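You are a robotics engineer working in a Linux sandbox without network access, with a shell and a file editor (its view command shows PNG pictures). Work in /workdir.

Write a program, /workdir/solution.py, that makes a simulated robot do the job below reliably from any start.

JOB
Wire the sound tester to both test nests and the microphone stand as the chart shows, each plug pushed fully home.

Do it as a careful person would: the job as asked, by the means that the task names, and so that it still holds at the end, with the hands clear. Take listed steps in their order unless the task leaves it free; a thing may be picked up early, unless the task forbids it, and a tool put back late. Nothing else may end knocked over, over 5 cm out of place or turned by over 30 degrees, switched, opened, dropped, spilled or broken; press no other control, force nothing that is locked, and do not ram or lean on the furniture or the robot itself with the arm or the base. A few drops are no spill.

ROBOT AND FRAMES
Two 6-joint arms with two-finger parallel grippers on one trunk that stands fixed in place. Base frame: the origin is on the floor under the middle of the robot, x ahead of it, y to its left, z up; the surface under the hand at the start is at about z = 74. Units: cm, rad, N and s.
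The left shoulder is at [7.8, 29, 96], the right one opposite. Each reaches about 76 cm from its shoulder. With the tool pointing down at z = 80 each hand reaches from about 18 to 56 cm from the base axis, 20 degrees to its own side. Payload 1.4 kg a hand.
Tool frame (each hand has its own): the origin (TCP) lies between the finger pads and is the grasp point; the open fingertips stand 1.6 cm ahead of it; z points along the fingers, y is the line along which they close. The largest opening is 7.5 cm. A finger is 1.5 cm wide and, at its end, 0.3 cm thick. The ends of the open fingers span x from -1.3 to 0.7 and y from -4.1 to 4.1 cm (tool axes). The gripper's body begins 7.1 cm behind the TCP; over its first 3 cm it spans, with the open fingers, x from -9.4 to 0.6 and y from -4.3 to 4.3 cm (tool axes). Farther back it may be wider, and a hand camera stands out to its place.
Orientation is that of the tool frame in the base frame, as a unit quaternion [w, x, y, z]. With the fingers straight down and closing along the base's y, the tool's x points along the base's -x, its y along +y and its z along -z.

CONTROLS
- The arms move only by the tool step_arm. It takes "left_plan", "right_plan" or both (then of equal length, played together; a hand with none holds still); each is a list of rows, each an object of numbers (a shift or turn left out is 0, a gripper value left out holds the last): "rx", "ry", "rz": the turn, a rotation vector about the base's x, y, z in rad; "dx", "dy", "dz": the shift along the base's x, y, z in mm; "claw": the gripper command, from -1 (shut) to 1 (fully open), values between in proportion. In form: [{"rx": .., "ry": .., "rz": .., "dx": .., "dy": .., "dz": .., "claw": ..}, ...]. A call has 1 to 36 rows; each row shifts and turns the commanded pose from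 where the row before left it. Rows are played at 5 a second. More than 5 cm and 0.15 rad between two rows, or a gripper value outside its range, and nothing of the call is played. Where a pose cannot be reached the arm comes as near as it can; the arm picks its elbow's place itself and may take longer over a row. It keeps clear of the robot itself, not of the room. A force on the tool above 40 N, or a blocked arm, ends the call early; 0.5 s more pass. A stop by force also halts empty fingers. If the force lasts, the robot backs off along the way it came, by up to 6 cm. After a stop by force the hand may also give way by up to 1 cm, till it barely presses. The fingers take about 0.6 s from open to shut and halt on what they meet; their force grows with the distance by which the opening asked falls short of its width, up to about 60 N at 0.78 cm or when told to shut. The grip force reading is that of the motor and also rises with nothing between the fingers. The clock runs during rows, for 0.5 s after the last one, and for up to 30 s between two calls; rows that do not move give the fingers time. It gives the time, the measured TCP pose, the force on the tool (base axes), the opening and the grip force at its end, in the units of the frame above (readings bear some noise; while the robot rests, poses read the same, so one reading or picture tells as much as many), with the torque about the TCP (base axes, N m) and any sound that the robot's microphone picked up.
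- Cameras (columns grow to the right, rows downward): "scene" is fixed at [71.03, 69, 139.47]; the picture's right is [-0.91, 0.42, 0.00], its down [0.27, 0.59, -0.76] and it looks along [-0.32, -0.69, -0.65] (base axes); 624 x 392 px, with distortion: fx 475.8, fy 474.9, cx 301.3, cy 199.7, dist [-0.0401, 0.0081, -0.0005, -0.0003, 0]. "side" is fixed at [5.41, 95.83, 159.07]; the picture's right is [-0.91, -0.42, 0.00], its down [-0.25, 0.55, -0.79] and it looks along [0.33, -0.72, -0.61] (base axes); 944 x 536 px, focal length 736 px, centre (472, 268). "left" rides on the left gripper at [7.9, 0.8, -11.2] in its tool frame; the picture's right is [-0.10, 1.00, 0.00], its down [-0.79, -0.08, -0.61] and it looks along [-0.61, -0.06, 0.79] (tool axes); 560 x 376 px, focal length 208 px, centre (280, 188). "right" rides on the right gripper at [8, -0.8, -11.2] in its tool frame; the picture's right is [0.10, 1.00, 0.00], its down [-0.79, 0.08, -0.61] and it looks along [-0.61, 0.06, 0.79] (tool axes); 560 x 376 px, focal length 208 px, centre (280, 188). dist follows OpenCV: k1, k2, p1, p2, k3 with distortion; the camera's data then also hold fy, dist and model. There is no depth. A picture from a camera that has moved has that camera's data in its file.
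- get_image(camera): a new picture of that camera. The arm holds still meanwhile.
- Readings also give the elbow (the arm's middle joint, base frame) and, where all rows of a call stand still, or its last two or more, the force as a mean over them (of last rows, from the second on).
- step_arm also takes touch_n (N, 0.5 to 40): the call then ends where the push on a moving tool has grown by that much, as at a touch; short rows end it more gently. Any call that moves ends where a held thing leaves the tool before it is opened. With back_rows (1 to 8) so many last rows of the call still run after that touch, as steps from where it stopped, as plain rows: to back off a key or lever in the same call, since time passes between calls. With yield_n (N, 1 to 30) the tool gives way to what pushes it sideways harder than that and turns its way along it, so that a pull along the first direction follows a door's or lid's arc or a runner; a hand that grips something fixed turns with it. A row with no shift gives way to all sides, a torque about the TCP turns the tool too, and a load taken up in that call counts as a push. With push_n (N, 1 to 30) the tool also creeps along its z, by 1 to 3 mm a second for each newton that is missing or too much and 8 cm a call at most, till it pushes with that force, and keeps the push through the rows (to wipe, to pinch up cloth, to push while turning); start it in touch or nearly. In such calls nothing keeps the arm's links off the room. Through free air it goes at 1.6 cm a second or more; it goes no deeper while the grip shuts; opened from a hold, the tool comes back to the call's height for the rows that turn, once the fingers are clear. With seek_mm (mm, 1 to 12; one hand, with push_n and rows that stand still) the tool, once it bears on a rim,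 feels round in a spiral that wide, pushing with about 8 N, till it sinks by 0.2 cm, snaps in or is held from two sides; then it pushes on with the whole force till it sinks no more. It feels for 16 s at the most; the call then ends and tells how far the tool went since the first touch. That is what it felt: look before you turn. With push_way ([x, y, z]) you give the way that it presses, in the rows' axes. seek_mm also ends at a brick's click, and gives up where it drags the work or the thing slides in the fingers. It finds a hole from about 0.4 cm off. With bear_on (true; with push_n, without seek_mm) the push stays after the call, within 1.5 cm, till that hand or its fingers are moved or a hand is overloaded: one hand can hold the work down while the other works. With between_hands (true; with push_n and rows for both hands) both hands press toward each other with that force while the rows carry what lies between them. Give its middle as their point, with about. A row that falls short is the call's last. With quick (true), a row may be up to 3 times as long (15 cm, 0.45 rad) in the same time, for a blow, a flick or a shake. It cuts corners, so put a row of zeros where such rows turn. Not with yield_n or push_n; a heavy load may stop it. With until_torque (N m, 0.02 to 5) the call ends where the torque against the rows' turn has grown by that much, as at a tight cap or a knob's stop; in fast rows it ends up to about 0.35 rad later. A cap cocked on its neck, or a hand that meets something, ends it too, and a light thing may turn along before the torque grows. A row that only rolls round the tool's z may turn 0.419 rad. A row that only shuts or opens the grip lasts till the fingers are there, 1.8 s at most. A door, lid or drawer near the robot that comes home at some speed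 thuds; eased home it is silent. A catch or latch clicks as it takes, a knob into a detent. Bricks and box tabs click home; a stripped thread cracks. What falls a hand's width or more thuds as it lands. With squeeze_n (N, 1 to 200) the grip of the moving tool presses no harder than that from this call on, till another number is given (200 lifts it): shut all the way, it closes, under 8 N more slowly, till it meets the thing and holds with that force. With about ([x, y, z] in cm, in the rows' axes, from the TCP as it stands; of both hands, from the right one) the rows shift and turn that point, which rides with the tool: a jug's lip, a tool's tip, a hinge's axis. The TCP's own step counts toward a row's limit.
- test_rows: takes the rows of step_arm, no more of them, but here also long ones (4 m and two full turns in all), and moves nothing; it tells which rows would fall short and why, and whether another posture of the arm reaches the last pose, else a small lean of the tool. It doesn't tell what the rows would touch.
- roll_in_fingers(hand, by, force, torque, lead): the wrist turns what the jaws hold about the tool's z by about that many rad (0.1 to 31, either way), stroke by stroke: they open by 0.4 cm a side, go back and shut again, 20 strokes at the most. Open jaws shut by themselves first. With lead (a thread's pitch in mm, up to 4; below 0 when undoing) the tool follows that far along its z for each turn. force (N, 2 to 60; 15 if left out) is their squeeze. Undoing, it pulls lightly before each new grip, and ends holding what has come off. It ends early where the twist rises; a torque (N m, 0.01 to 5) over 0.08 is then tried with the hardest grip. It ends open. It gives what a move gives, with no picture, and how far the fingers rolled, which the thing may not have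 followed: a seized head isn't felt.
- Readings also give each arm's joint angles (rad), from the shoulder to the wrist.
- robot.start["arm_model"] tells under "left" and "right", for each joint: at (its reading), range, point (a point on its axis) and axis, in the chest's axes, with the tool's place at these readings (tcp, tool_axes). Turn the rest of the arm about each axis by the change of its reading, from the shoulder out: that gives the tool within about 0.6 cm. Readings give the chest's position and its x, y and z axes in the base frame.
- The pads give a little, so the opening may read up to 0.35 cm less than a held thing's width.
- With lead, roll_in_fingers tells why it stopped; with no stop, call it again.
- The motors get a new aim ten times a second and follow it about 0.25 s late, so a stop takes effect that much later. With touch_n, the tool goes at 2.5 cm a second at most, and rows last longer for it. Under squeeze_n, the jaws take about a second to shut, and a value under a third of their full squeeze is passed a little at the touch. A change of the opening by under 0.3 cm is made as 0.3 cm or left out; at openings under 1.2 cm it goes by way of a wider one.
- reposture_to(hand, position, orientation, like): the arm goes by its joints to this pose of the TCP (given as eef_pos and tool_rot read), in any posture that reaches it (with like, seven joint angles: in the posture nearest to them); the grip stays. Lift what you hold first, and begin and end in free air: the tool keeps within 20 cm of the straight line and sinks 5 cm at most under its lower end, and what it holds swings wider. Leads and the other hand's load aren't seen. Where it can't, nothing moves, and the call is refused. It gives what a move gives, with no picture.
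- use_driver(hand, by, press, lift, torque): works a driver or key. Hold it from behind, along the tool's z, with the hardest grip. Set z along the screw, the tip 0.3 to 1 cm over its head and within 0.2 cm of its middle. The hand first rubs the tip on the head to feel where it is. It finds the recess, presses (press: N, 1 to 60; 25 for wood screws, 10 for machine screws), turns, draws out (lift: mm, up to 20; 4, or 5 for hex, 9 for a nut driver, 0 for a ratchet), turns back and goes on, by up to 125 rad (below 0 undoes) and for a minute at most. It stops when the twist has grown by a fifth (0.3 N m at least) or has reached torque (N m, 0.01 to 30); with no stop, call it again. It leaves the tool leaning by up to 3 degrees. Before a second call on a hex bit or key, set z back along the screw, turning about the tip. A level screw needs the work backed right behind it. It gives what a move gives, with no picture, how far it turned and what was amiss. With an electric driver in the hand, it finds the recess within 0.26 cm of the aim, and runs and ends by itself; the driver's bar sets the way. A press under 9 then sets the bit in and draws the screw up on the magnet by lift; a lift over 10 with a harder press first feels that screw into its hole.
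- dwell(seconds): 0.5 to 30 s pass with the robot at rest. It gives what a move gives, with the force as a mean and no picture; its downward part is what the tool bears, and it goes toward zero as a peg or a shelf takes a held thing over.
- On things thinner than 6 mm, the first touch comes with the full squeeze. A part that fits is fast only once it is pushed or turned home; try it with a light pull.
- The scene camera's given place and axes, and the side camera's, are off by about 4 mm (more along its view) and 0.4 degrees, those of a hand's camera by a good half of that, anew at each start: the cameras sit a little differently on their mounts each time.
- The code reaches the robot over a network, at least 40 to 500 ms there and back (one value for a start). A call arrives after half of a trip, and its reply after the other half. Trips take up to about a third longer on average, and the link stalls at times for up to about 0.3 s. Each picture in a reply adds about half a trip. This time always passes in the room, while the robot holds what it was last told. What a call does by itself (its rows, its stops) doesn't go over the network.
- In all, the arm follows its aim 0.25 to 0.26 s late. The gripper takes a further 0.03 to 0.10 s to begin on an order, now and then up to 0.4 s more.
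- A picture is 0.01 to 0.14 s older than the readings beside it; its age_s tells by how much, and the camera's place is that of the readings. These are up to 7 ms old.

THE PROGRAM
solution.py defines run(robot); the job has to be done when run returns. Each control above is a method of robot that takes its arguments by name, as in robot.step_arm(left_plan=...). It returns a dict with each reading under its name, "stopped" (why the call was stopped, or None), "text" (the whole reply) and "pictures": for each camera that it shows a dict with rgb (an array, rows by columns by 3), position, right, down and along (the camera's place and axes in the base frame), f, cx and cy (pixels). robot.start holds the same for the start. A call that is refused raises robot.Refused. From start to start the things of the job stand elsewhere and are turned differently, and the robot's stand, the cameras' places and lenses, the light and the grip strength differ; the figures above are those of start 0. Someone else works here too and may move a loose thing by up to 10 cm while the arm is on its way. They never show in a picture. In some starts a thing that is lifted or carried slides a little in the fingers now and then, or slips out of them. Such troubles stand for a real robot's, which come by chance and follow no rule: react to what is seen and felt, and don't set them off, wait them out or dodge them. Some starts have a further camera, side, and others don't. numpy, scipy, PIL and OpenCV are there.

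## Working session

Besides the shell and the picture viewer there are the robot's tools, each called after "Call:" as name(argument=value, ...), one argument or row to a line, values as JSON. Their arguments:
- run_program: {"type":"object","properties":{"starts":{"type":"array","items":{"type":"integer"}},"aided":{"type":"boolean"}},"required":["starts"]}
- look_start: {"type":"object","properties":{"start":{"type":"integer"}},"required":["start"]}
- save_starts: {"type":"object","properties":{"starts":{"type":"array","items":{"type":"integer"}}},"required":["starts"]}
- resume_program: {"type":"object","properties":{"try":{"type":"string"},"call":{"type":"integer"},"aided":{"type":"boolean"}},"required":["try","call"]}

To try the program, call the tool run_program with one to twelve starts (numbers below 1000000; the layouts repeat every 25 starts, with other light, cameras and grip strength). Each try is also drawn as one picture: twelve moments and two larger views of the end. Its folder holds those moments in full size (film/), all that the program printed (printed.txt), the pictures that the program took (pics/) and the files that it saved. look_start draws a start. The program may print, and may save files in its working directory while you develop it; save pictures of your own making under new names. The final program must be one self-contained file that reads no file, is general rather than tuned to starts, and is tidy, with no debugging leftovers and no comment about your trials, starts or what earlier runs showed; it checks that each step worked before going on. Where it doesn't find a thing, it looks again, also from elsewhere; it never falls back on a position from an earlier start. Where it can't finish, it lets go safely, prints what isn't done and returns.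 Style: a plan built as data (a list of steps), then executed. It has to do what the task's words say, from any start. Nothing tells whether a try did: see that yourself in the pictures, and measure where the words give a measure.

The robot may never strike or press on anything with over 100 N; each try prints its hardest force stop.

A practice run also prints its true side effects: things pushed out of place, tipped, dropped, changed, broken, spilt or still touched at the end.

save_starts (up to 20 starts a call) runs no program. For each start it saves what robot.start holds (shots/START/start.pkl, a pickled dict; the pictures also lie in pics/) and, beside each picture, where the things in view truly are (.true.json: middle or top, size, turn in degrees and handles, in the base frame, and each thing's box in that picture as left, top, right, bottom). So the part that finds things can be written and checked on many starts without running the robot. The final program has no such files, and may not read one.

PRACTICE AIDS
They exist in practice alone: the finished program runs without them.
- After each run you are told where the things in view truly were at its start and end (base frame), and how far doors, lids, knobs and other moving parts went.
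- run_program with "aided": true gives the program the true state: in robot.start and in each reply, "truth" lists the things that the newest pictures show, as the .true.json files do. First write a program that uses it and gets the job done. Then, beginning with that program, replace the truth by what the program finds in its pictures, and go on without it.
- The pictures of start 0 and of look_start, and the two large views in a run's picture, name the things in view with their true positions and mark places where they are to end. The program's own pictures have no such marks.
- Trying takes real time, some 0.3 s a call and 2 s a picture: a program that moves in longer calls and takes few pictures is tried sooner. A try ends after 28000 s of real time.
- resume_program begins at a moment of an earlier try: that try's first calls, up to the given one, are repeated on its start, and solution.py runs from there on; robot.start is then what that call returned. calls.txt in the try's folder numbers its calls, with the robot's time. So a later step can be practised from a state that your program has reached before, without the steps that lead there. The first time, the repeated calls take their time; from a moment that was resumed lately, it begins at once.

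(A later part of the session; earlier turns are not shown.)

Call:
run_program(
  starts=[412,413,414,415,416,417,418,419,420,421,422,423],
)

```text
start 412: the program ran to its end; ended at 1360 s after 811 calls; force stops 0; side effects: none; picture: runs/034_start412/film.png
truly, at the start (base frame, cm): red lead middle [46.3, 34.5, 74.2]; red plug middle [39.7, 39.9, 74.6], turned -116.0 degrees; red plug middle [37.5, 35.2, 74.6], turned -116.0 degrees; white lead middle [44.9, 21.0, 74.4]; white plug middle [35.5, 25.2, 74.6], turned -98.0 degrees; white plug middle [34.8, 20.1, 74.6], turned -98.0 degrees; white lead middle [37.9, 19.8, 74.3]; white plug middle [26.6, 20.8, 74.6], turned -82.0 degrees; white plug middle [27.3, 15.6, 74.6], turned -82.0 degrees; red lead middle [37.1, -3.9, 74.4]; red plug middle [29.7, 3.8, 74.6], turned -123.0 degrees; red plug middle [27.0, -0.4, 74.6], turned -120.0 degrees; yellow lead middle [42.1, -11.5, 74.4]; yellow plug middle [30.8, -12.3, 74.7], turned -68.0 degrees; yellow plug middle [30.7, -17.7, 74.7], turned -75.0 degrees; test speaker middle [63.8, 38.0, 80.6], turned -90.0 degrees
truly, at the end (base frame, cm): red lead middle [53.9, 31.7, 88.3]; red plug middle [53.0, 35.4, 79.7], turned -75.0 degrees; red plug middle [53.1, 25.0, 80.3], turned -50.0 degrees; white lead middle [53.9, 29.3, 81.6]; white plug middle [53.0, 40.6, 79.5], turned -158.0 degrees; white plug middle [53.0, 20.5, 80.1], turned -91.0 degrees; white lead middle [51.8, 4.4, 83.3]; white plug middle [53.0, -8.6, 79.5], turned -63.0 degrees; white plug middle [53.0, 16.0, 80.1], turned 10.0 degrees; red lead middle [52.3, 1.3, 82.3]; red plug middle [53.0, 11.4, 80.3], turned 168.0 degrees; red plug middle [53.0, -3.4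, 79.8], turned -101.0 degrees; yellow lead middle [53.3, -4.5, 85.3]; yellow plug middle [53.0, -18.2, 78.7], turned -67.0 degrees; yellow plug middle [53.0, 7.0, 79.3], turned -31.0 degrees; test speaker middle [63.8, 38.0, 80.6], turned -90.0 degrees
white lead: the plug is held too near its nose
All leads are plugged in.

start 413: the program ran to its end; ended at 1469 s after 753 calls; force stops 0; side effects: none; picture: runs/034_start413/film.png
truly, at the start (base frame, cm): red lead middle [40.3, 31.6, 74.3]; red plug middle [33.3, 40.4, 74.6], turned -100.0 degrees; red plug middle [32.3, 35.4, 74.6], turned -100.0 degrees; white lead middle [36.9, 14.7, 74.3]; white plug middle [26.3, 18.6, 74.6], turned -97.0 degrees; white plug middle [26.3, 13.5, 74.6], turned -98.0 degrees; white lead middle [33.2, 8.2, 74.4]; white plug middle [21.8, 7.1, 74.6], turned -72.0 degrees; white plug middle [23.5, 2.2, 74.6], turned -71.0 degrees; red lead middle [33.5, -13.6, 74.3]; red plug middle [24.7, -7.5, 74.6], turned -111.0 degrees; red plug middle [22.8, -12.3, 74.6], turned -111.0 degrees; yellow lead middle [39.6, -25.1, 74.3]; yellow plug middle [28.7, -22.2, 74.7], turned -92.0 degrees; yellow plug middle [28.5, -27.4, 74.7], turned -92.0 degrees; test speaker middle [58.8, -11.0, 80.6], turned -90.0 degrees
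truly, at the end (base frame, cm): red lead middle [47.7, 24.3, 81.6]; red plug middle [48.0, 30.4, 79.7], turned -80.0 degrees; red plug middle [48.0, 20.0, 80.3], turned -95.0 degrees; white lead middle [48.4, 23.6, 81.5]; white plug middle [48.0, 35.6, 79.5], turned 161.0 degrees; white plug middle [48.0, 15.5, 80.1], turned -119.0 degrees; white lead middle [45.9, -2.7, 81.0]; white plug middle [48.0, 11.0, 80.1], turned 75.0 degrees; white plug middle [48.0, -13.6, 79.5], turned 173.0 degrees; red lead middle [47.1, -3.6, 81.2]; red plug middle [48.1, 6.5, 80.3], turned 107.0 degrees; red plug middle [48.0, -8.4, 79.7], turned -74.0 degrees; yellow lead middle [49.1, -11.5, 81.2]; yellow plug middle [48.0, 2.0, 79.3], turned -82.0 degrees; yellow plug middle [48.0, -23.2, 78.7], turned -92.0 degrees; test speaker middle [58.8, 33.0, 80.6], turned -90.0 degrees
white lead: the plug doesn't snap in
All leads are plugged in.

start 414: the program ran to its end; ended at 1022 s after 620 calls; force stops 0; side effects: none; picture: runs/034_start414/film.png
truly, at the start (base frame, cm): red lead middle [46.1, 31.3, 74.3]; red plug middle [38.2, 37.3, 74.6], turned -67.0 degrees; red plug middle [40.2, 32.5, 74.6], turned -67.0 degrees; white lead middle [37.5, 14.0, 74.3]; white plug middle [29.3, 21.4, 74.6], turned -118.0 degrees; white plug middle [26.9, 16.8, 74.6], turned -118.0 degrees; white lead middle [48.5, 7.8, 77.9]; white plug middle [38.7, 10.6, 74.6], turned -70.0 degrees; white plug middle [40.5, 5.7, 74.6], turned -70.0 degrees; red lead middle [37.0, -2.0, 74.3]; red plug middle [28.2, 4.2, 74.6], turned -111.0 degrees; red plug middle [26.4, -0.6, 74.6], turned -111.0 degrees; yellow lead middle [39.5, -14.0, 74.3]; yellow plug middle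 [27.7, -11.1, 74.7], turned -92.0 degrees; yellow plug middle [27.5, -16.3, 74.7], turned -92.0 degrees; test speaker middle [63.8, -11.0, 80.6], turned -90.0 degrees
truly, at the end (base frame, cm): red lead middle [53.5, 23.7, 81.8]; red plug middle [53.0, 30.4, 79.7], turned -82.0 degrees; red plug middle [53.0, 20.0, 80.3], turned -112.0 degrees; white lead middle [54.0, 22.7, 82.7]; white plug middle [53.0, 35.6, 79.5], turned 123.0 degrees; white plug middle [53.0, 15.5, 80.1], turned -118.0 degrees; white lead middle [51.7, -2.5, 81.4]; white plug middle [53.0, -13.6, 79.5], turned -116.0 degrees; white plug middle [53.0, 11.0, 80.1], turned -86.0 degrees; red lead middle [55.7, -2.6, 87.8]; red plug middle [53.0, 6.5, 80.3], turned -127.0 degrees; red plug middle [53.0, -8.4, 79.7], turned -2.0 degrees; yellow lead middle [52.9, -10.1, 87.0]; yellow plug middle [53.0, -23.2, 78.7], turned -70.0 degrees; yellow plug middle [53.0, 2.0, 79.3], turned 79.0 degrees; test speaker middle [63.8, 33.0, 80.6], turned -90.0 degrees
All leads are plugged in.

start 415: the program ran to its end; ended at 1041 s after 627 calls; force stops 0; side effects: none; picture: runs/034_start415/film.png
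truly, at the start (base frame, cm): red lead middle [46.3, 15.0, 74.3]; red plug middle [37.5, 17.1, 74.6], turned -57.0 degrees; red plug middle [40.4, 12.8, 74.6], turned -57.0 degrees; white lead middle [36.1, 4.2, 74.4]; white plug middle [26.7, 10.0, 74.6], turned -110.0 degrees; white plug middle [25.3, 5.0, 74.6], turned -106.0 degrees; white lead middle [38.3, -3.5, 74.4]; white plug middle [27.7, -2.9, 74.6], turned -80.0 degrees; white plug middle [27.2, -7.9, 74.6], turned -79.0 degrees; red lead middle [47.4, -19.5, 74.2]; red plug middle [40.5, -17.2, 74.6], turned -92.0 degrees; red plug middle [40.4, -22.4, 74.6], turned -92.0 degrees; yellow lead middle [42.6, -31.4, 74.3]; yellow plug middle [32.5, -30.3, 74.7], turned -99.0 degrees; yellow plug middle [31.7, -35.4, 74.7], turned -99.0 degrees; test speaker middle [63.8, -26.0, 80.6], turned -90.0 degrees
truly, at the end (base frame, cm): red lead middle [54.5, 6.4, 85.5]; red plug middle [53.0, 15.3, 79.7], turned -99.0 degrees; red plug middle [53.0, 5.0, 80.3], turned -128.0 degrees; white lead middle [52.2, 8.4, 82.0]; white plug middle [53.0, 20.6, 79.5], turned 141.0 degrees; white plug middle [53.0, 0.5, 80.1], turned -134.0 degrees; white lead middle [52.3, -17.8, 81.9]; white plug middle [53.0, -4.0, 80.1], turned -177.0 degrees; white plug middle [53.0, -28.6, 79.5], turned -169.0 degrees; red lead middle [54.1, -15.7, 88.0]; red plug middle [53.0, -8.5, 80.3], turned -90.0 degrees; red plug middle [53.0, -23.3, 79.7], turned -91.0 degrees; yellow lead middle [55.5, -25.1, 87.8]; yellow plug middle [53.0, -13.0, 79.3], turned -61.0 degrees; yellow plug middle [53.0, -38.2, 78.7], turned -108.0 degrees
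red lead: the plug is held too near its nose
All leads are plugged in.

start 416: the program ran to its end; ended at 1070 s after 645 calls; force stops 4, the hardest at 42 N; side effects: none; picture: runs/034_start416/film.png
truly, at the start (base frame, cm): red lead middle [43.6, 33.9, 74.2]; red plug middle [32.7, 36.3, 74.6], turned -75.0 degrees; red plug middle [34.1, 31.3, 74.6], turned -75.0 degrees; white lead middle [45.4, 21.7, 74.3]; white plug middle [35.8, 22.7, 74.6], turned -82.0 degrees; white plug middle [36.5, 17.6, 74.6], turned -82.0 degrees; white lead middle [36.6, 10.1, 74.3]; white plug middle [25.5, 12.8, 74.6], turned -91.0 degrees; white plug middle [25.5, 7.7, 74.6], turned -91.0 degrees; red lead middle [39.4, -6.2, 74.3]; red plug middle [31.3, 0.8, 74.6], turned -117.0 degrees; red plug middle [29.0, -3.8, 74.6], turned -117.0 degrees; yellow lead middle [47.3, -12.9, 74.4]; yellow plug middle [40.9, -16.1, 74.7], turned -95.0 degrees; yellow plug middle [40.4, -21.2, 74.7], turned -95.0 degrees; test speaker middle [63.8, 38.0, 80.6], turned -90.0 degrees
truly, at the end (base frame, cm): red lead middle [53.6, 32.8, 82.0]; red plug middle [53.0, 35.4, 79.7], turned -74.0 degrees; red plug middle [53.1, 25.0, 80.3], turned 58.0 degrees; white lead middle [54.2, 28.8, 87.9]; white plug middle [53.0, 40.6, 79.5], turned -87.0 degrees; white plug middle [53.0, 20.5, 80.1], turned -110.0 degrees; white lead middle [53.1, 3.3, 82.3]; white plug middle [53.0, 16.0, 80.1], turned -119.0 degrees; white plug middle [53.0, -8.6, 79.5], turned -10.0 degrees; red lead middle [52.9, 1.1, 82.9]; red plug middle [53.0, 11.5, 80.3], turned 77.0 degrees; red plug middle [53.0, -3.4, 79.7], turned -64.0 degrees; yellow lead middle [49.9, -5.8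, 87.5]; yellow plug middle [53.0, 7.0, 79.3], turned -85.0 degrees; yellow plug middle [53.0, -18.2, 78.8], turned -77.0 degrees; test speaker middle [63.8, 38.0, 80.6], turned -90.0 degrees
stopped in row 5 (left hand): the force on the tool passed its limit at 40 N (the readings are from after the stop); the commanded pose is now the measured one
red lead: something holds the hand back
red lead: stopped in row 10 (right hand): the force on the tool passed its limit at 41 N (the readings are from after the stop); the commanded pose is now the measured one
red lead: something holds the hand back
red lead: something holds the hand back
red lead: something holds the hand back
red lead: something holds the hand back
red lead: something holds the hand back
red lead: stopped in row 9 (right hand): the force on the tool passed its limit at 42 N (the readings are from after the stop); the commanded pose is now the measured one
red lead: something holds the hand back
red lead: something holds the hand back
red lead: something holds the hand back
red lead: something holds the hand back
red lead: something holds the hand back
red lead: stopped in row 9 (right hand): the force on the tool passed its limit at 42 N (the readings are from after the stop); the commanded pose is now the measured one
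red lead: something holds the hand back
red lead: something holds the hand back
red lead: something holds the hand back
red lead: something holds the hand back
white lead: something holds the hand back
All leads are plugged in.

start 417: the program ran to its end; ended at 1596 s after 743 calls; force stops 0; side effects: none; picture: runs/034_start417/film.png
truly, at the start (base frame, cm): red lead middle [41.8, 19.8, 74.2]; red plug middle [33.2, 22.7, 74.6], turned -69.0 degrees; red plug middle [35.0, 17.9, 74.6], turned -69.0 degrees; white lead middle [41.3, 5.8, 74.3]; white plug middle [34.7, 8.6, 74.6], turned -110.0 degrees; white plug middle [32.9, 3.8, 74.6], turned -110.0 degrees; white lead middle [29.2, 4.3, 74.3]; white plug middle [21.0, 10.4, 74.6], turned -64.0 degrees; white plug middle [23.2, 5.7, 74.6], turned -64.0 degrees; red lead middle [39.7, -14.7, 74.3]; red plug middle [29.5, -13.6, 74.6], turned -79.0 degrees; red plug middle [30.5, -18.7, 74.6], turned -79.0 degrees; yellow lead middle [42.4, -42.4, 74.1]; yellow plug middle [34.4, -33.2, 74.7], turned -128.0 degrees; yellow plug middle [31.3, -37.3, 74.7], turned -128.0 degrees; test speaker middle [58.8, -21.0, 80.6], turned -90.0 degrees
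truly, at the end (base frame, cm): red lead middle [49.0, 11.9, 87.0]; red plug middle [48.0, 20.4, 79.7], turned -113.0 degrees; red plug middle [48.0, 10.0, 80.3], turned -123.0 degrees; white lead middle [45.9, -12.7, 82.7]; white plug middle [48.0, -23.6, 79.5], turned 142.0 degrees; white plug middle [48.0, 1.0, 80.1], turned -118.0 degrees; white lead middle [46.4, 13.4, 80.4]; white plug middle [48.0, 5.5, 80.1], turned -114.0 degrees; white plug middle [48.0, 25.6, 79.5], turned -104.0 degrees; red lead middle [51.7, -11.6, 87.1]; red plug middle [48.1, -3.5, 80.3], turned -102.0 degrees; red plug middle [47.9, -18.4, 79.7], turned -121.0 degrees; yellow lead middle [48.4, -22.1, 81.2]; yellow plug middle [48.0, -8.0, 79.3], turned -110.0 degrees; yellow plug middle [48.0, -33.2, 78.7], turned -87.0 degrees; test speaker middle [58.8, 23.0, 80.6], turned -90.0 degrees
red lead: the plug won't tilt in the fingers
red lead: the plug doesn't snap in
white lead: the plug doesn't snap in
All leads are plugged in.

start 418: the program ran to its end; ended at 1575 s after 970 calls; force stops 0; side effects: none; picture: runs/034_start418/film.png
truly, at the start (base frame, cm): red lead middle [47.3, 38.9, 74.2]; red plug middle [37.2, 34.1, 74.6], turned -51.0 degrees; red plug middle [40.4, 30.1, 74.6], turned -51.0 degrees; white lead middle [45.4, 12.1, 74.3]; white plug middle [37.1, 15.8, 74.6], turned -109.0 degrees; white plug middle [35.5, 10.9, 74.6], turned -109.0 degrees; white lead middle [35.8, -0.2, 74.2]; white plug middle [25.0, 2.6, 74.6], turned -96.0 degrees; white plug middle [24.4, -2.5, 74.6], turned -96.0 degrees; red lead middle [45.4, -9.5, 74.3]; red plug middle [37.6, -5.7, 74.6], turned -113.0 degrees; red plug middle [35.6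, -10.5, 74.6], turned -113.0 degrees; yellow lead middle [45.8, -22.5, 74.3]; yellow plug middle [36.5, -25.2, 74.7], turned -70.0 degrees; yellow plug middle [38.2, -30.0, 74.7], turned -70.0 degrees; test speaker middle [63.8, -16.0, 80.6], turned -90.0 degrees
truly, at the end (base frame, cm): red lead middle [53.4, 24.2, 82.2]; red plug middle [53.0, 25.4, 79.7], turned -105.0 degrees; red plug middle [53.1, 15.0, 80.3], turned -25.0 degrees; white lead middle [53.0, 20.1, 81.0]; white plug middle [53.0, 30.6, 79.5], turned -101.0 degrees; white plug middle [53.0, 10.5, 80.1], turned -126.0 degrees; white lead middle [51.8, -8.5, 83.1]; white plug middle [53.1, 6.0, 80.1], turned 108.0 degrees; white plug middle [53.0, -18.6, 79.5], turned 168.0 degrees; red lead middle [53.2, -7.4, 81.8]; red plug middle [53.0, 1.5, 80.4], turned -156.0 degrees; red plug middle [53.0, -13.4, 79.8], turned -82.0 degrees; yellow lead middle [56.0, -16.0, 87.2]; yellow plug middle [53.0, -3.0, 79.3], turned -88.0 degrees; yellow plug middle [53.0, -28.2, 78.7], turned -96.0 degrees; test speaker middle [63.8, 28.0, 80.6], turned -90.0 degrees
white lead: the fingers can't get down to the plug
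white lead: the plug won't tilt in the fingers
white lead: the pin doesn't find the hole
All leads are plugged in.

start 419: the program ran to its end; ended at 1062 s after 620 calls; force stops 0; side effects: none; picture: runs/034_start419/film.png
truly, at the start (base frame, cm): red lead middle [38.2, 31.3, 74.3]; red plug middle [30.0, 38.8, 74.6], turned -119.0 degrees; red plug middle [27.5, 34.3, 74.6], turned -119.0 degrees; white lead middle [41.8, 19.5, 74.3]; white plug middle [35.1, 22.0, 74.6], turned -114.0 degrees; white plug middle [33.0, 17.3, 74.6], turned -114.0 degrees; white lead middle [38.1, 9.7, 74.2]; white plug middle [27.1, 11.8, 74.6], turned -83.0 degrees; white plug middle [27.7, 6.7, 74.6], turned -83.0 degrees; red lead middle [30.5, 2.0, 74.3]; red plug middle [19.9, 0.6, 74.6], turned -68.0 degrees; red plug middle [21.8, -4.3, 74.6], turned -69.0 degrees; yellow lead middle [38.2, -13.8, 74.3]; yellow plug middle [26.9, -17.8, 74.7], turned -63.0 degrees; yellow plug middle [29.3, -22.4, 74.7], turned -63.0 degrees; test speaker middle [58.8, 38.0, 80.6], turned -90.0 degrees
truly, at the end (base frame, cm): red lead middle [54.0, 30.3, 86.0]; red plug middle [48.0, 35.4, 79.7], turned -74.0 degrees; red plug middle [48.0, 25.0, 80.3], turned -37.0 degrees; white lead middle [49.8, 30.9, 88.0]; white plug middle [48.0, 40.6, 79.5], turned -87.0 degrees; white plug middle [48.0, 20.5, 80.1], turned -111.0 degrees; white lead middle [46.3, 1.9, 82.1]; white plug middle [48.0, 16.0, 80.1], turned 98.0 degrees; white plug middle [48.0, -8.6, 79.5], turned -128.0 degrees; red lead middle [46.8, 5.2, 83.0]; red plug middle [48.0, 11.4, 80.4], turned -179.0 degrees; red plug middle [48.0, -3.4, 79.7], turned -54.0 degrees; yellow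 lead middle [51.6, -6.0, 84.3]; yellow plug middle [48.0, 7.0, 79.3], turned 106.0 degrees; yellow plug middle [48.0, -18.2, 78.7], turned -83.0 degrees; test speaker middle [58.8, 38.0, 80.6], turned -90.0 degrees
All leads are plugged in.

start 420: the program ran to its end; ended at 1101 s after 615 calls; force stops 0; side effects: none; picture: runs/034_start420/film.png
truly, at the start (base frame, cm): red lead middle [47.0, 20.7, 74.2]; red plug middle [39.5, 25.7, 74.6], turned -82.0 degrees; red plug middle [40.3, 20.6, 74.6], turned -82.0 degrees; white lead middle [43.6, 4.6, 74.3]; white plug middle [35.4, 8.4, 74.6], turned -124.0 degrees; white plug middle [32.6, 4.1, 74.6], turned -124.0 degrees; white lead middle [46.8, -4.6, 74.2]; white plug middle [39.0, -0.4, 74.6], turned -86.0 degrees; white plug middle [39.4, -5.6, 74.6], turned -86.0 degrees; red lead middle [33.6, -6.7, 74.3]; red plug middle [25.0, 0.5, 74.6], turned -97.0 degrees; red plug middle [24.4, -4.7, 74.6], turned -97.0 degrees; yellow lead middle [46.9, -26.0, 74.3]; yellow plug middle [39.3, -23.4, 74.7], turned -107.0 degrees; yellow plug middle [37.7, -28.3, 74.7], turned -107.0 degrees; test speaker middle [63.8, -21.0, 80.6], turned -90.0 degrees
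truly, at the end (base frame, cm): red lead middle [51.0, 12.1, 87.0]; red plug middle [53.0, 20.4, 79.7], turned -91.0 degrees; red plug middle [53.0, 10.0, 80.3], turned -121.0 degrees; white lead middle [53.2, 14.5, 81.5]; white plug middle [53.0, 25.6, 79.5], turned -123.0 degrees; white plug middle [53.0, 5.5, 80.1], turned -128.0 degrees; white lead middle [51.8, -12.6, 81.4]; white plug middle [53.0, -23.6, 79.5], turned -75.0 degrees; white plug middle [53.0, 1.0, 80.1], turned -99.0 degrees; red lead middle [51.6, -10.9, 80.8]; red plug middle [53.0, -3.5, 80.3], turned -69.0 degrees; red plug middle [53.1, -18.4, 79.8], turned 23.0 degrees; yellow lead middle [52.7, -21.7, 87.3]; yellow plug middle [53.0, -8.0, 79.3], turned -37.0 degrees; yellow plug middle [53.0, -33.2, 78.7], turned -104.0 degrees; test speaker middle [63.8, -21.0, 80.6], turned -90.0 degrees
All leads are plugged in.

start 421: the program ran to its end; ended at 983 s after 557 calls; force stops 0; side effects: none; picture: runs/034_start421/film.png
truly, at the start (base frame, cm): red lead middle [37.4, 37.6, 74.3]; red plug middle [26.3, 37.3, 74.6], turned -75.0 degrees; red plug middle [27.6, 32.3, 74.6], turned -75.0 degrees; white lead middle [39.9, 13.2, 74.3]; white plug middle [29.5, 14.7, 74.6], turned -65.0 degrees; white plug middle [31.7, 10.0, 74.6], turned -65.0 degrees; white lead middle [38.8, 0.5, 74.2]; white plug middle [30.3, 4.4, 74.6], turned -121.0 degrees; white plug middle [27.6, 0.0, 74.6], turned -121.0 degrees; red lead middle [32.2, -11.7, 74.3]; red plug middle [21.6, -9.8, 74.6], turned -86.0 degrees; red plug middle [22.0, -15.0, 74.6], turned -86.0 degrees; yellow lead middle [42.5, -22.8, 74.3]; yellow plug middle [36.9, -21.7, 74.7], turned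 -116.0 degrees; yellow plug middle [34.6, -26.4, 74.7], turned -116.0 degrees; test speaker middle [58.8, 28.0, 80.6], turned -90.0 degrees
truly, at the end (base frame, cm): red lead middle [48.3, 24.5, 82.1]; red plug middle [48.0, 25.4, 79.7], turned -86.0 degrees; red plug middle [48.0, 15.0, 80.3], turned 6.0 degrees; white lead middle [48.3, 18.1, 82.8]; white plug middle [48.0, 30.5, 79.5], turned -170.0 degrees; white plug middle [48.0, 10.5, 80.1], turned -131.0 degrees; white lead middle [47.5, -3.8, 82.0]; white plug middle [48.0, 6.0, 80.1], turned -129.0 degrees; white plug middle [48.0, -18.6, 79.5], turned -11.0 degrees; red lead middle [50.9, -5.7, 89.3]; red plug middle [48.0, 1.5, 80.3], turned -168.0 degrees; red plug middle [48.0, -13.4, 79.7], turned -61.0 degrees; yellow lead middle [48.7, -17.0, 86.1]; yellow plug middle [48.0, -3.0, 79.3], turned -29.0 degrees; yellow plug middle [48.0, -28.2, 78.7], turned -97.0 degrees; test speaker middle [58.8, 28.0, 80.6], turned -90.0 degrees
All leads are plugged in.

start 422: the program ran to its end; ended at 1131 s after 630 calls; force stops 0; side effects: none; picture: runs/034_start422/film.png
truly, at the start (base frame, cm): red lead middle [47.3, 38.1, 76.6]; red plug middle [41.4, 47.3, 74.6], turned -127.0 degrees; red plug middle [38.3, 43.2, 74.6], turned -127.0 degrees; white lead middle [40.7, 28.9, 74.3]; white plug middle [29.8, 27.6, 74.6], turned -69.0 degrees; white plug middle [31.6, 22.7, 74.6], turned -69.0 degrees; white lead middle [40.4, 6.9, 74.3]; white plug middle [30.1, 11.7, 74.6], turned -102.0 degrees; white plug middle [29.0, 6.7, 74.6], turned -102.0 degrees; red lead middle [49.7, -1.3, 76.8]; red plug middle [40.9, 3.8, 74.6], turned -106.0 degrees; red plug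 middle [39.4, -1.2, 74.6], turned -106.0 degrees; yellow lead middle [45.2, -12.1, 74.3]; yellow plug middle [34.7, -15.3, 74.7], turned -63.0 degrees; yellow plug middle [37.0, -19.9, 74.7], turned -64.0 degrees; test speaker middle [63.8, 38.0, 80.6], turned -90.0 degrees
truly, at the end (base frame, cm): red lead middle [58.3, 29.7, 86.4]; red plug middle [53.0, 35.4, 79.7], turned -125.0 degrees; red plug middle [53.0, 25.0, 80.3], turned -51.0 degrees; white lead middle [56.5, 30.4, 87.3]; white plug middle [53.0, 40.6, 79.5], turned -125.0 degrees; white plug middle [53.0, 20.5, 80.1], turned -91.0 degrees; white lead middle [53.1, 3.5, 83.6]; white plug middle [53.0, 16.0, 80.1], turned -111.0 degrees; white plug middle [53.0, -8.6, 79.5], turned -21.0 degrees; red lead middle [51.6, 5.0, 89.9]; red plug middle [53.0, 11.5, 80.3], turned -132.0 degrees; red plug middle [53.0, -3.4, 79.7], turned -70.0 degrees; yellow lead middle [54.9, -6.4, 88.1]; yellow plug middle [53.0, 7.0, 79.3], turned -105.0 degrees; yellow plug middle [53.0, -18.2, 78.7], turned -84.0 degrees; test speaker middle [63.8, 38.0, 80.6], turned -90.0 degrees
All leads are plugged in.

start 423: the program ran to its end; ended at 1588 s after 961 calls; force stops 0; side effects: none; picture: runs/034_start423/film.png
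truly, at the start (base frame, cm): red lead middle [41.0, 22.0, 74.3]; red plug middle [34.9, 31.3, 74.6], turned -100.0 degrees; red plug middle [34.0, 26.2, 74.6], turned -100.0 degrees; white lead middle [37.7, 2.7, 74.3]; white plug middle [28.6, 8.8, 74.6], turned -110.0 degrees; white plug middle [26.8, 4.0, 74.6], turned -110.0 degrees; white lead middle [33.9, -5.7, 74.3]; white plug middle [23.3, -1.4, 74.6], turned -99.0 degrees; white plug middle [22.5, -6.5, 74.6], turned -99.0 degrees; red lead middle [32.7, -20.2, 74.3]; red plug middle [22.7, -16.3, 74.6], turned -97.0 degrees; red plug middle [22.1, -21.4, 74.6], turned -97.0 degrees; yellow lead middle [37.8, -37.3, 74.3]; yellow plug middle [27.4, -30.9, 74.7], turned -110.0 degrees; yellow plug middle [25.6, -35.7, 74.7], turned -110.0 degrees; test speaker middle [58.8, 23.0, 80.6], turned -90.0 degrees
truly, at the end (base frame, cm): red lead middle [48.8, 13.2, 84.9]; red plug middle [48.0, 20.5, 79.7], turned -93.0 degrees; red plug middle [48.0, 10.0, 80.3], turned 38.0 degrees; white lead middle [47.6, 13.3, 81.9]; white plug middle [48.0, 5.5, 80.1], turned -138.0 degrees; white plug middle [48.0, 25.6, 79.5], turned -86.0 degrees; white lead middle [51.5, -11.6, 85.8]; white plug middle [48.0, 1.0, 80.1], turned -123.0 degrees; white plug middle [48.0, -23.6, 79.5], turned -17.0 degrees; red lead middle [48.5, -11.7, 83.5]; red plug middle [48.1, -3.5, 80.3], turned 165.0 degrees; red plug middle [48.0, -18.4, 79.7], turned -65.0 degrees; yellow lead middle [48.0, -22.3, 81.4]; yellow plug middle [48.0, -8.0, 79.3], turned 162.0 degrees; yellow plug middle [48.0, -33.2, 78.7], turned -105.0 degrees; test speaker middle [58.8, 23.0, 80.6], turned -90.0 degrees
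red lead: the pin doesn't find the hole
red lead: the plug won't tilt in the fingers
red lead: the plug doesn't snap in
All leads are plugged in.
```

```bash
cd /workdir && cp solution.py final_034.py && cp -r src src_034 && ls runs/034_start416 && cat runs/034_start416/calls.txt | head -5 && grep -n -i 'stop' runs/034_start416/calls.txt | head -20; ls runs/034_start416/pics | wc -l
```

```text
calls.txt
film
film.png
pics
printed.txt
solution.py
1 9.6 s step_arm
2 12.9 s step_arm
3 13.0 s get_image
4 13.1 s get_image
5 17.1 s step_arm
270
```

View /workdir/runs/034_start416/film.png

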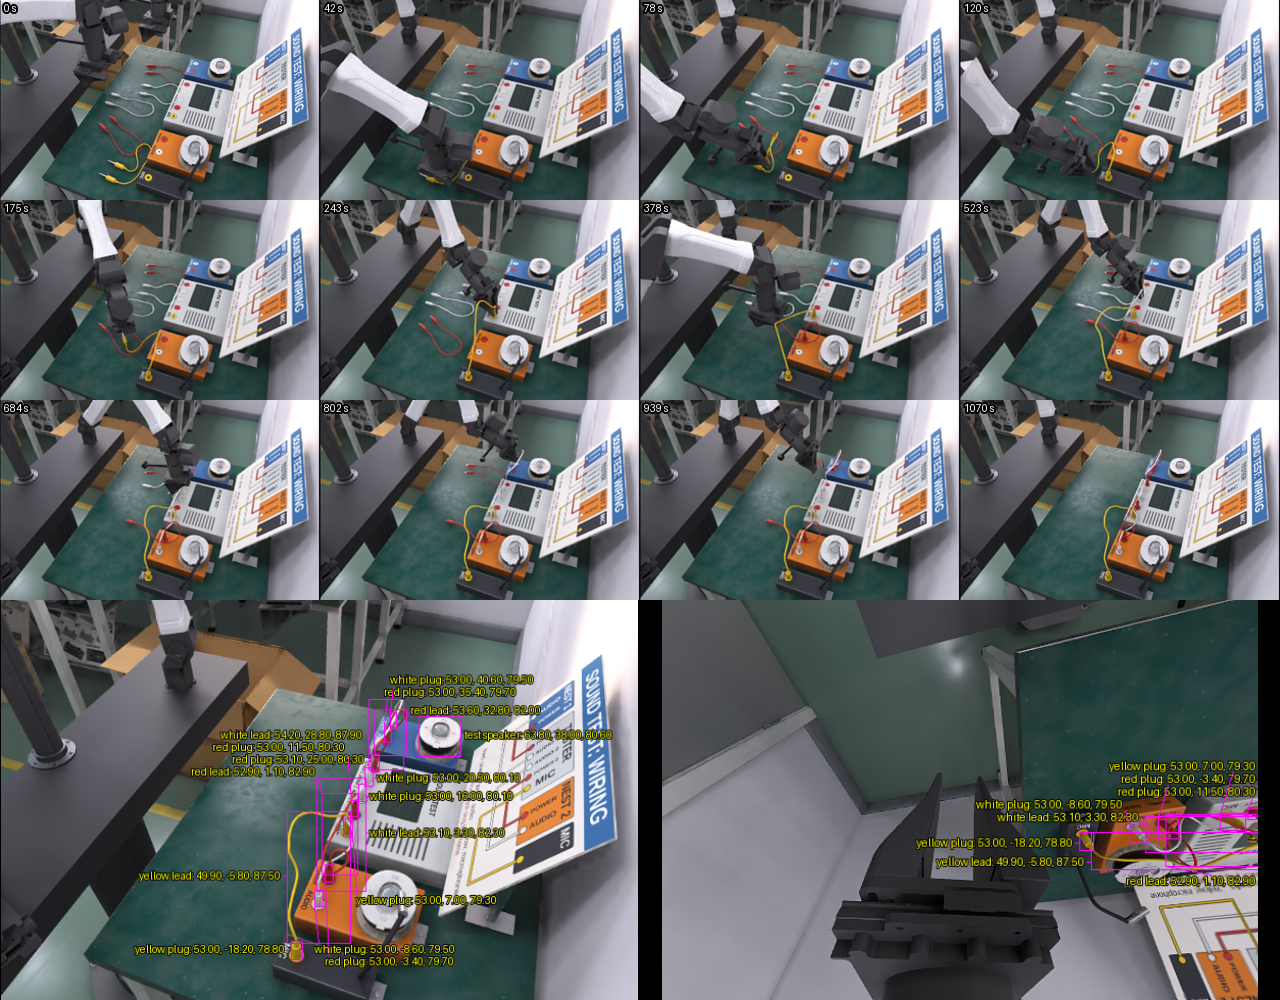

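```bash
cd /workdir && cat src/40_arm.py src/50_motion.py
```

```text
# ---------------------------------------------------------------- the arms

JOINTS = [0, 1, 3, 4, 5, 6]
FINGER = np.array([(0.56, 0, 1.6), (-0.5, 0, 1.6), (0.56, 0.3, 1.6), (-0.5, 0.3, 1.6), (0.56, 2.4, -5.2),
                   (0.6, 0, -7.1), (0.6, 2.5, -7.1), (-8.2, 0, -7.1), (-8.2, 2.5, -7.1),
                   (-2.4, 0.5, -0.5), (-4.1, 1.0, -2.5)])
FINGER_LINES = np.array([((0.55, 2.39, -5.16), (0.56, 0.735, -1.23)), ((0.56, 0.735, -1.23), (0.56, 0.25, 1.49)),
                         ((-0.85, -0.02, 1.25), (-4.12, 0.165, -2.5))])
PALM = np.array(list(itertools.product(np.linspace(-9.4, 0.6, 4), (-4.3, 0, 4.3), (-7.1, -9.0, -11.0, -13.0))))
WRIST = np.array([-4.4, 0, -16.65])


def gripper_parts(opening):
    """Corners of the two fingers and of the palm, in the tool's frame."""
    return [(FINGER + [0, opening / 2, 0]) * [1, side, 1] for side in (-1, 1)] + [PALM]


class Arm:
    """One arm's kinematics: as its motors read them, and as they truly are in the station's frame."""

    def __init__(self, name, start):
        model, chest = start["arm_model"][name], np.array(start["chest position"])
        axes = np.array(start["chest axes"])
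        self.name, self.side = name, 1 if name == "left" else -1
        self.zero, self.limits = np.array(model["at"])[JOINTS], np.array(model["range"])[JOINTS]
        self.pivots = chest + np.array(model["point"])[JOINTS] @ axes
        self.axes = unit(np.array(model["axis"])[JOINTS] @ axes)
        self.tool = chest + model["tcp"] @ axes, Rotation.from_matrix((model["tool_axes"] @ axes).T).as_matrix()
        self.take_reading(start)
        camera, (p, R, _) = View(start["pictures"][name]), self.as_read(self.q)
        self.mount = self.given_mount = R.T @ (camera.p - p), R.T @ camera.R
        self.mount_quality = 0.3
        self.errors = np.zeros(10)  # of the six joints, then the base's place and heading in the station's frame
        self.doubt = np.diag([0.04] * 6 + [1.0, 1.0, 0.7, 0.01]) ** 2
        self.seen_at = self.q
        self.command = p, R
        self.sag = np.zeros(6)  # what the joints need on top of their aim to carry the arm
        self.held = None  # the plug in the fingers, in the tool's frame

    def take_reading(self, reply):
        w, *xyz = reply[self.name + "_tool_rot"]
        self.q = self.solve(np.array(reply[self.name + "_eef_pos"]), Rotation.from_quat([*xyz, w]).as_matrix(),
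                            np.array(reply[self.name + "_joint angles"])[JOINTS], self.as_read)[0]
        self.opening, self.force = reply[self.name + "_opening"], np.linalg.norm(reply[self.name + "_force"])

    def holds(self):
        return self.held is not None and self.opening > 2 * PLUG_RADIUS[self.held.colour] - 0.4

    def check_hold(self):
        if not self.holds():
            raise Setback("there is no plug between the fingers")

    def as_read(self, q):
        """The tool's place, axes and Jacobian in the base frame."""
        R, shift, pivots, axes = np.eye(3), np.zeros(3), [], []
        for pivot, axis, angle in zip(self.pivots, self.axes, q - self.zero):
            pivots.append(R @ pivot + shift)
            axes.append(R @ axis)
            R = R @ turn(axis * angle)
            shift = pivots[-1] - R @ pivot
        p = R @ self.tool[0] + shift
        return p, R @ self.tool[1], np.c_[np.cross(axes, p - pivots), axes].T

    def truly(self, q):
        """The tool's place, axes and Jacobian in the station's frame."""
        p, R, J = self.as_read(q + self.errors[:6])
        base = turn(UP * self.errors[9])
        return base @ p + self.errors[6:9], base @ R, np.r_[base @ J[:3], base @ J[3:]]

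    @property
    def pose(self):
        return self.truly(self.q)[:2]

    def solve(self, p, R, q, model=None):
        """The joint angles that come nearest to a pose, and by how much they miss it."""
        scale, (low, high), best = np.repeat([1.0, 20.0], 3), self.limits.T, (q, np.inf)
        for _ in range(40):
            now_p, now_R, J = (model or self.truly)(q)
            miss, J = np.r_[p - now_p, turn_between(now_R, R)] * scale, J * scale[:, None]
            size = np.linalg.norm(miss)
            gain, best = best[1] - size, (q, size) if size < best[1] else best
            if size < 0.003 or abs(gain) < 0.001 * size:
                break
            J[:, np.where(J.T @ miss < 0, q <= low, q >= high)] = 0
            step = np.linalg.solve(J.T @ J + (0.3 + 20 * size) * np.eye(6), J.T @ miss)
            q = np.clip(q + step / max(1, np.abs(step).max() / 0.4), low, high)
        return best

    def from_base(self, point):
        return turn(UP * self.errors[9]) @ point + self.errors[6:9]

    def from_shoulder(self, point):
        return (point - self.from_base(self.pivots[0]))[:2]

    def bearing(self, point):
        return np.arctan2(*self.from_shoulder(point)[::-1])

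    def reaches(self, pose, margin=0.05):
        """Whether a pose lies within the joints' ranges, and not too far across in front of the trunk."""
        q, miss = self.solve(*pose, self.zero)
        across = -self.side * wrap(self.bearing(pose[0] + pose[1] @ WRIST) - self.errors[9])
        return miss < 0.05 and np.abs(q[:, None] - self.limits).min() > margin and across < 1.05 - margin

    def bulk(self, p, R, opening):
        """Points on the gripper, and on the wrist's motor, which stands out in the arm's plane."""
        wrist = p + R @ WRIST
        aside = heading(self.bearing(wrist) + np.pi / 2)
        axis = unit(np.cross(R[:, 2], aside))
        motor = [wrist + s * axis + 3 * turn(axis * k * np.pi / 4) @ aside for s in (4, 7, 10) for k in range(8)]
        return np.r_[p + np.concatenate(gripper_parts(opening)) @ R.T, motor]

    def fit_mount(self, picture):
        """Find how the camera sits on the hand from the outline of the empty fingers; the best fit is kept."""
        view, shares = View(picture), np.linspace(0.15, 0.85, 10)[:, None, None]
        start, run = FINGER_LINES[:, 0] + [0, self.opening / 2, 0], FINGER_LINES[:, 1] - FINGER_LINES[:, 0]
        points, tangents = (np.concatenate([m * [1, side, 1] for side in (1, -1)]).reshape(-1, 3)
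                            for m in (start + shares * run, unit(run) + 0 * shares))

        def mount(x):
            return self.given_mount[0] + x[:3], turn(x[3:]) @ self.given_mount[1]

        x = np.zeros(6)
        for reach in (12, 8, 5, 3, 2):
            view.p, view.R = mount(x)
            pixels, normals = across(view, points, tangents)
            offset, weights = find_edges(view, pixels, normals, reach)
            x, _, error = fit_edges(lambda x: view.project(points, *mount(x)), x, np.zeros(6),
                                    np.diag(np.repeat([0.25, 0.003], 3) ** -2.0), pixels + offset[:, None] * normals,
                                    normals, weights, 0.35 * reach + 0.3)
        quality = np.mean((np.abs(error) < 0.5) * weights)
        if quality > self.mount_quality:
            self.mount, self.mount_quality = mount(x), quality

    def place_camera(self, view):
        p, R, _ = self.truly(self.q)
        view.p, view.R = p + R @ self.mount[0], R @ self.mount[1]

    def own_view(self, picture):
        """The hand's picture, placed in the station's frame, with the gripper masked out."""
        view = View(picture)
        R = view.R @ self.given_mount[1].T
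        self.q = self.solve(view.p - R @ self.given_mount[0], R, self.q, self.as_read)[0]
        for part in gripper_parts(self.opening):
            hull = cv2.convexHull(view.project(part, *self.mount).astype(np.int32))
            cv2.fillConvexPoly(view.free, hull, 0)
        view.free = cv2.erode(view.free, np.ones((5, 5)))
        self.place_camera(view)
        return view

    def locate(self, view, loaded=False):
        """Place the view by the station in it, and learn the arm's errors from that unless a load bends it."""
        drift = 0.002 ** 2 + 0.012 ** 2 * np.linalg.norm(self.q - self.seen_at) + 0.015 ** 2 * loaded
        doubt = self.doubt + np.diag([drift] * 6 + [0] * 4)
        p, _, J = self.truly(self.q)
        H = np.c_[J, np.eye(6)[:, :3], np.r_[np.cross(UP, p - self.errors[6:9]), UP]]
        before = H @ doubt @ H.T
        fits = []
        for reaches, by_colour in (((3, 2, 2), False), ((8, 5, 3, 2, 2), False), ((8, 5, 3, 2, 2), True)):
            self.place_camera(view)
            fits.append(register(view, p, before, reaches, by_colour) + (view.p, view.R))
            if len(fits) > 1 and max(fit[0] for fit in fits) > 0.7:
                break
        quality, change, after, view.p, view.R = max(fits, key=lambda fit: fit[0])
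        if quality < PLACED:
            self.place_camera(view)
        elif not loaded:
            gain = doubt @ H.T @ np.linalg.inv(before)
            self.errors = self.errors + gain @ change
            self.doubt, self.seen_at = doubt - gain @ (before - after) @ gain.T, self.q
        return quality

    def pose_in(self, view):
        """The tool's pose as the view's place gives it."""
        R = view.R @ self.mount[1].T
        return view.p - R @ self.mount[0], R


# ---------------------------------------------------------------- motion

OPEN = 2.4  # cm between the fingers on their way to a plug
STIFFNESS = np.array([80.0, 80, 80, 10, 10, 10]) * 100  # N cm per rad
PLAY = np.array([8.0, 15, 14, 15, 11, 11]) / 1000  # rad by which friction keeps a joint behind its command


def claw(opening):
    return float(np.clip(opening / 3.75 - 1, -1, 1))


def glide(arm, start, end, speed):
    """Poses from start to end, one for each row, easing in and out. Wide turns go the way that the joints can."""
    shift, spin = end[0] - start[0], turn_between(start[1], end[1])
    first, last = (arm.solve(*pose, arm.zero)[0] for pose in (start, end))
    wide = np.linalg.norm(spin) > 1.2
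    angle = max(np.linalg.norm(spin), wide * np.abs(last - first).max())
    count = int(np.ceil(1.3 * max(np.linalg.norm(shift) / speed, angle / min(0.05 * speed, 0.13), 0.1)))
    shares = [t - 0.3 * np.sin(2 * np.pi * t) / (2 * np.pi) for t in np.arange(1, count + 1) / count]
    return [(start[0] + s * shift, arm.truly(first + s * (last - first))[1] if wide else turn(s * spin) @ start[1])
            for s in shares]


class Rig:
    """Moves the arms in the station's frame, making up for their softness and friction."""

    def __init__(self, robot):
        self.robot = robot
        self.arms = [Arm(name, robot.start) for name in HANDS]
        self.heard = set()  # a plug snaps as it goes home, and pops as it comes out

    def listen(self, reply):
        self.heard |= {sound for sound in ("snap", "pop") if re.search("heard:.*" + sound, reply["text"])}

    def take(self, reply):
        self.listen(reply)
        for arm in self.arms:
            arm.take_reading(reply)

    def send(self, arm, rows, **options):
        for first in range(0, len(rows), 36):
            reply = self.robot.step_arm(**{arm.name + "_plan": rows[first:first + 36]}, **options)
            self.take(reply)
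            if reply["stopped"]:
                arm.command = arm.as_read(arm.q)[:2]
                raise Stopped(reply["stopped"])

    def grip(self, arm, opening, squeeze=200):
        self.send(arm, [{"claw": claw(opening)}] + [{"dx": 0.0}] * 3, squeeze_n=squeeze)

    def take_hold(self, arm, held):
        self.grip(arm, 0)
        log('    shut %.2f' % arm.opening)  #D
        arm.held = held
        arm.check_hold()

    def let_go(self, arm):
        arm.held = None
        self.grip(arm, OPEN)

    def play(self, arm, angles, opening=None):
        """Command these joint angles, one set a row, then let the arm settle."""
        rows = []
        for q in angles:
            p, R, _ = arm.as_read(np.clip(q, *arm.limits.T))
            shift, spin = p - arm.command[0], turn_between(arm.command[1], R)
            count = int(max(np.linalg.norm(shift) / 4.9, np.linalg.norm(spin) / 0.148)) + 1
            step = np.r_[10 * shift, spin] / count
            rows += [dict(zip(("dx", "dy", "dz", "rx", "ry", "rz"), step.tolist()))] * count
            arm.command = p, R
        if opening is not None:
            rows[0] = dict(rows[0], claw=claw(opening))
        self.send(arm, rows + [{"dx": 0.0}] * 2)

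    def lead(self, arm, poses):
        """Commands that take the arm through the poses, the last aim, and which way each joint ends up going."""
        q, anchor, way, angles = arm.q, arm.q, np.zeros(6), []
        for p, R in poses:
            q = arm.solve(p, R, q)[0]
            moved = np.abs(q - anchor) > 0.002
            way, anchor = np.where(moved, np.sign(q - anchor), way), np.where(moved, q, anchor)
            angles.append(q + arm.sag + way * PLAY)
        return angles, q, way

    def move(self, arm, *waypoints, speed=3.5, opening=None, within=None, free=True):
        """Go through the waypoints; with within, correct the last till it is met to so many cm."""
        for _ in range(5):
            stops = (arm.pose,) + waypoints
            poses = [pose for start, end in zip(stops, stops[1:]) for pose in glide(arm, start, end, speed)]
            angles, aim, way = self.lead(arm, poses)
            self.play(arm, angles, opening)
            SPY.misses.append((SPY.n, np.linalg.norm(arm.pose[0] - arm.truly(aim)[0]), arm.force, free))  #D
            if np.linalg.norm(arm.pose[0] - arm.truly(aim)[0]) > 2.5 or arm.force > 15:
                self.settle(arm)
                raise Stopped("something holds the hand back")
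            if free:
                arm.sag = np.clip(arm.sag + 0.7 * (aim - arm.q) * np.abs(way), -0.08, 0.08)
            if within is None or np.linalg.norm(arm.pose[0] - waypoints[-1][0]) < within:
                break
            waypoints, opening = waypoints[-1:], None

    def back_out(self, arm):
        """Take the hand low onto the open bench, out from under any cable that arches over it."""
        p, R = arm.pose
        self.move(arm, (np.r_[min(p[0], -8), p[1], max(p[2], 4.8)], R),
                  (np.r_[min(p[0], -16), p[1], 4.8], tool_axes(0, 0)), speed=2.5, free=False)

    def press(self, arm, poses, forces, point=np.zeros(3), way=-UP):
        """Go through the poses, one a row, pushing this way at a point of the tool with these forces."""
        angles = self.lead(arm, poses)[0]
        _, R, J = arm.truly(arm.q)
        give = J.T @ np.r_[way, np.cross(R @ point, way)] / STIFFNESS
        self.play(arm, [q + force * give for q, force in zip(angles, forces)])

    def settle(self, arm):
        """Make the arm's command the pose at which it stands."""
        p, R, _ = arm.as_read(arm.q)
        x, y, z, w = Rotation.from_matrix(R).as_quat().tolist()
        self.take(self.robot.reposture_to(hand=arm.name, position=p.tolist(), orientation=[w, x, y, z]))
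        arm.command = p, R

    def picture(self, camera):
        reply = self.robot.get_image(camera=camera)
        self.listen(reply)
        return reply["pictures"][camera]

    def look(self, arm, loaded=False):
        view = arm.own_view(self.picture(arm.name))
        view.quality = arm.locate(view, loaded)
        return view
```

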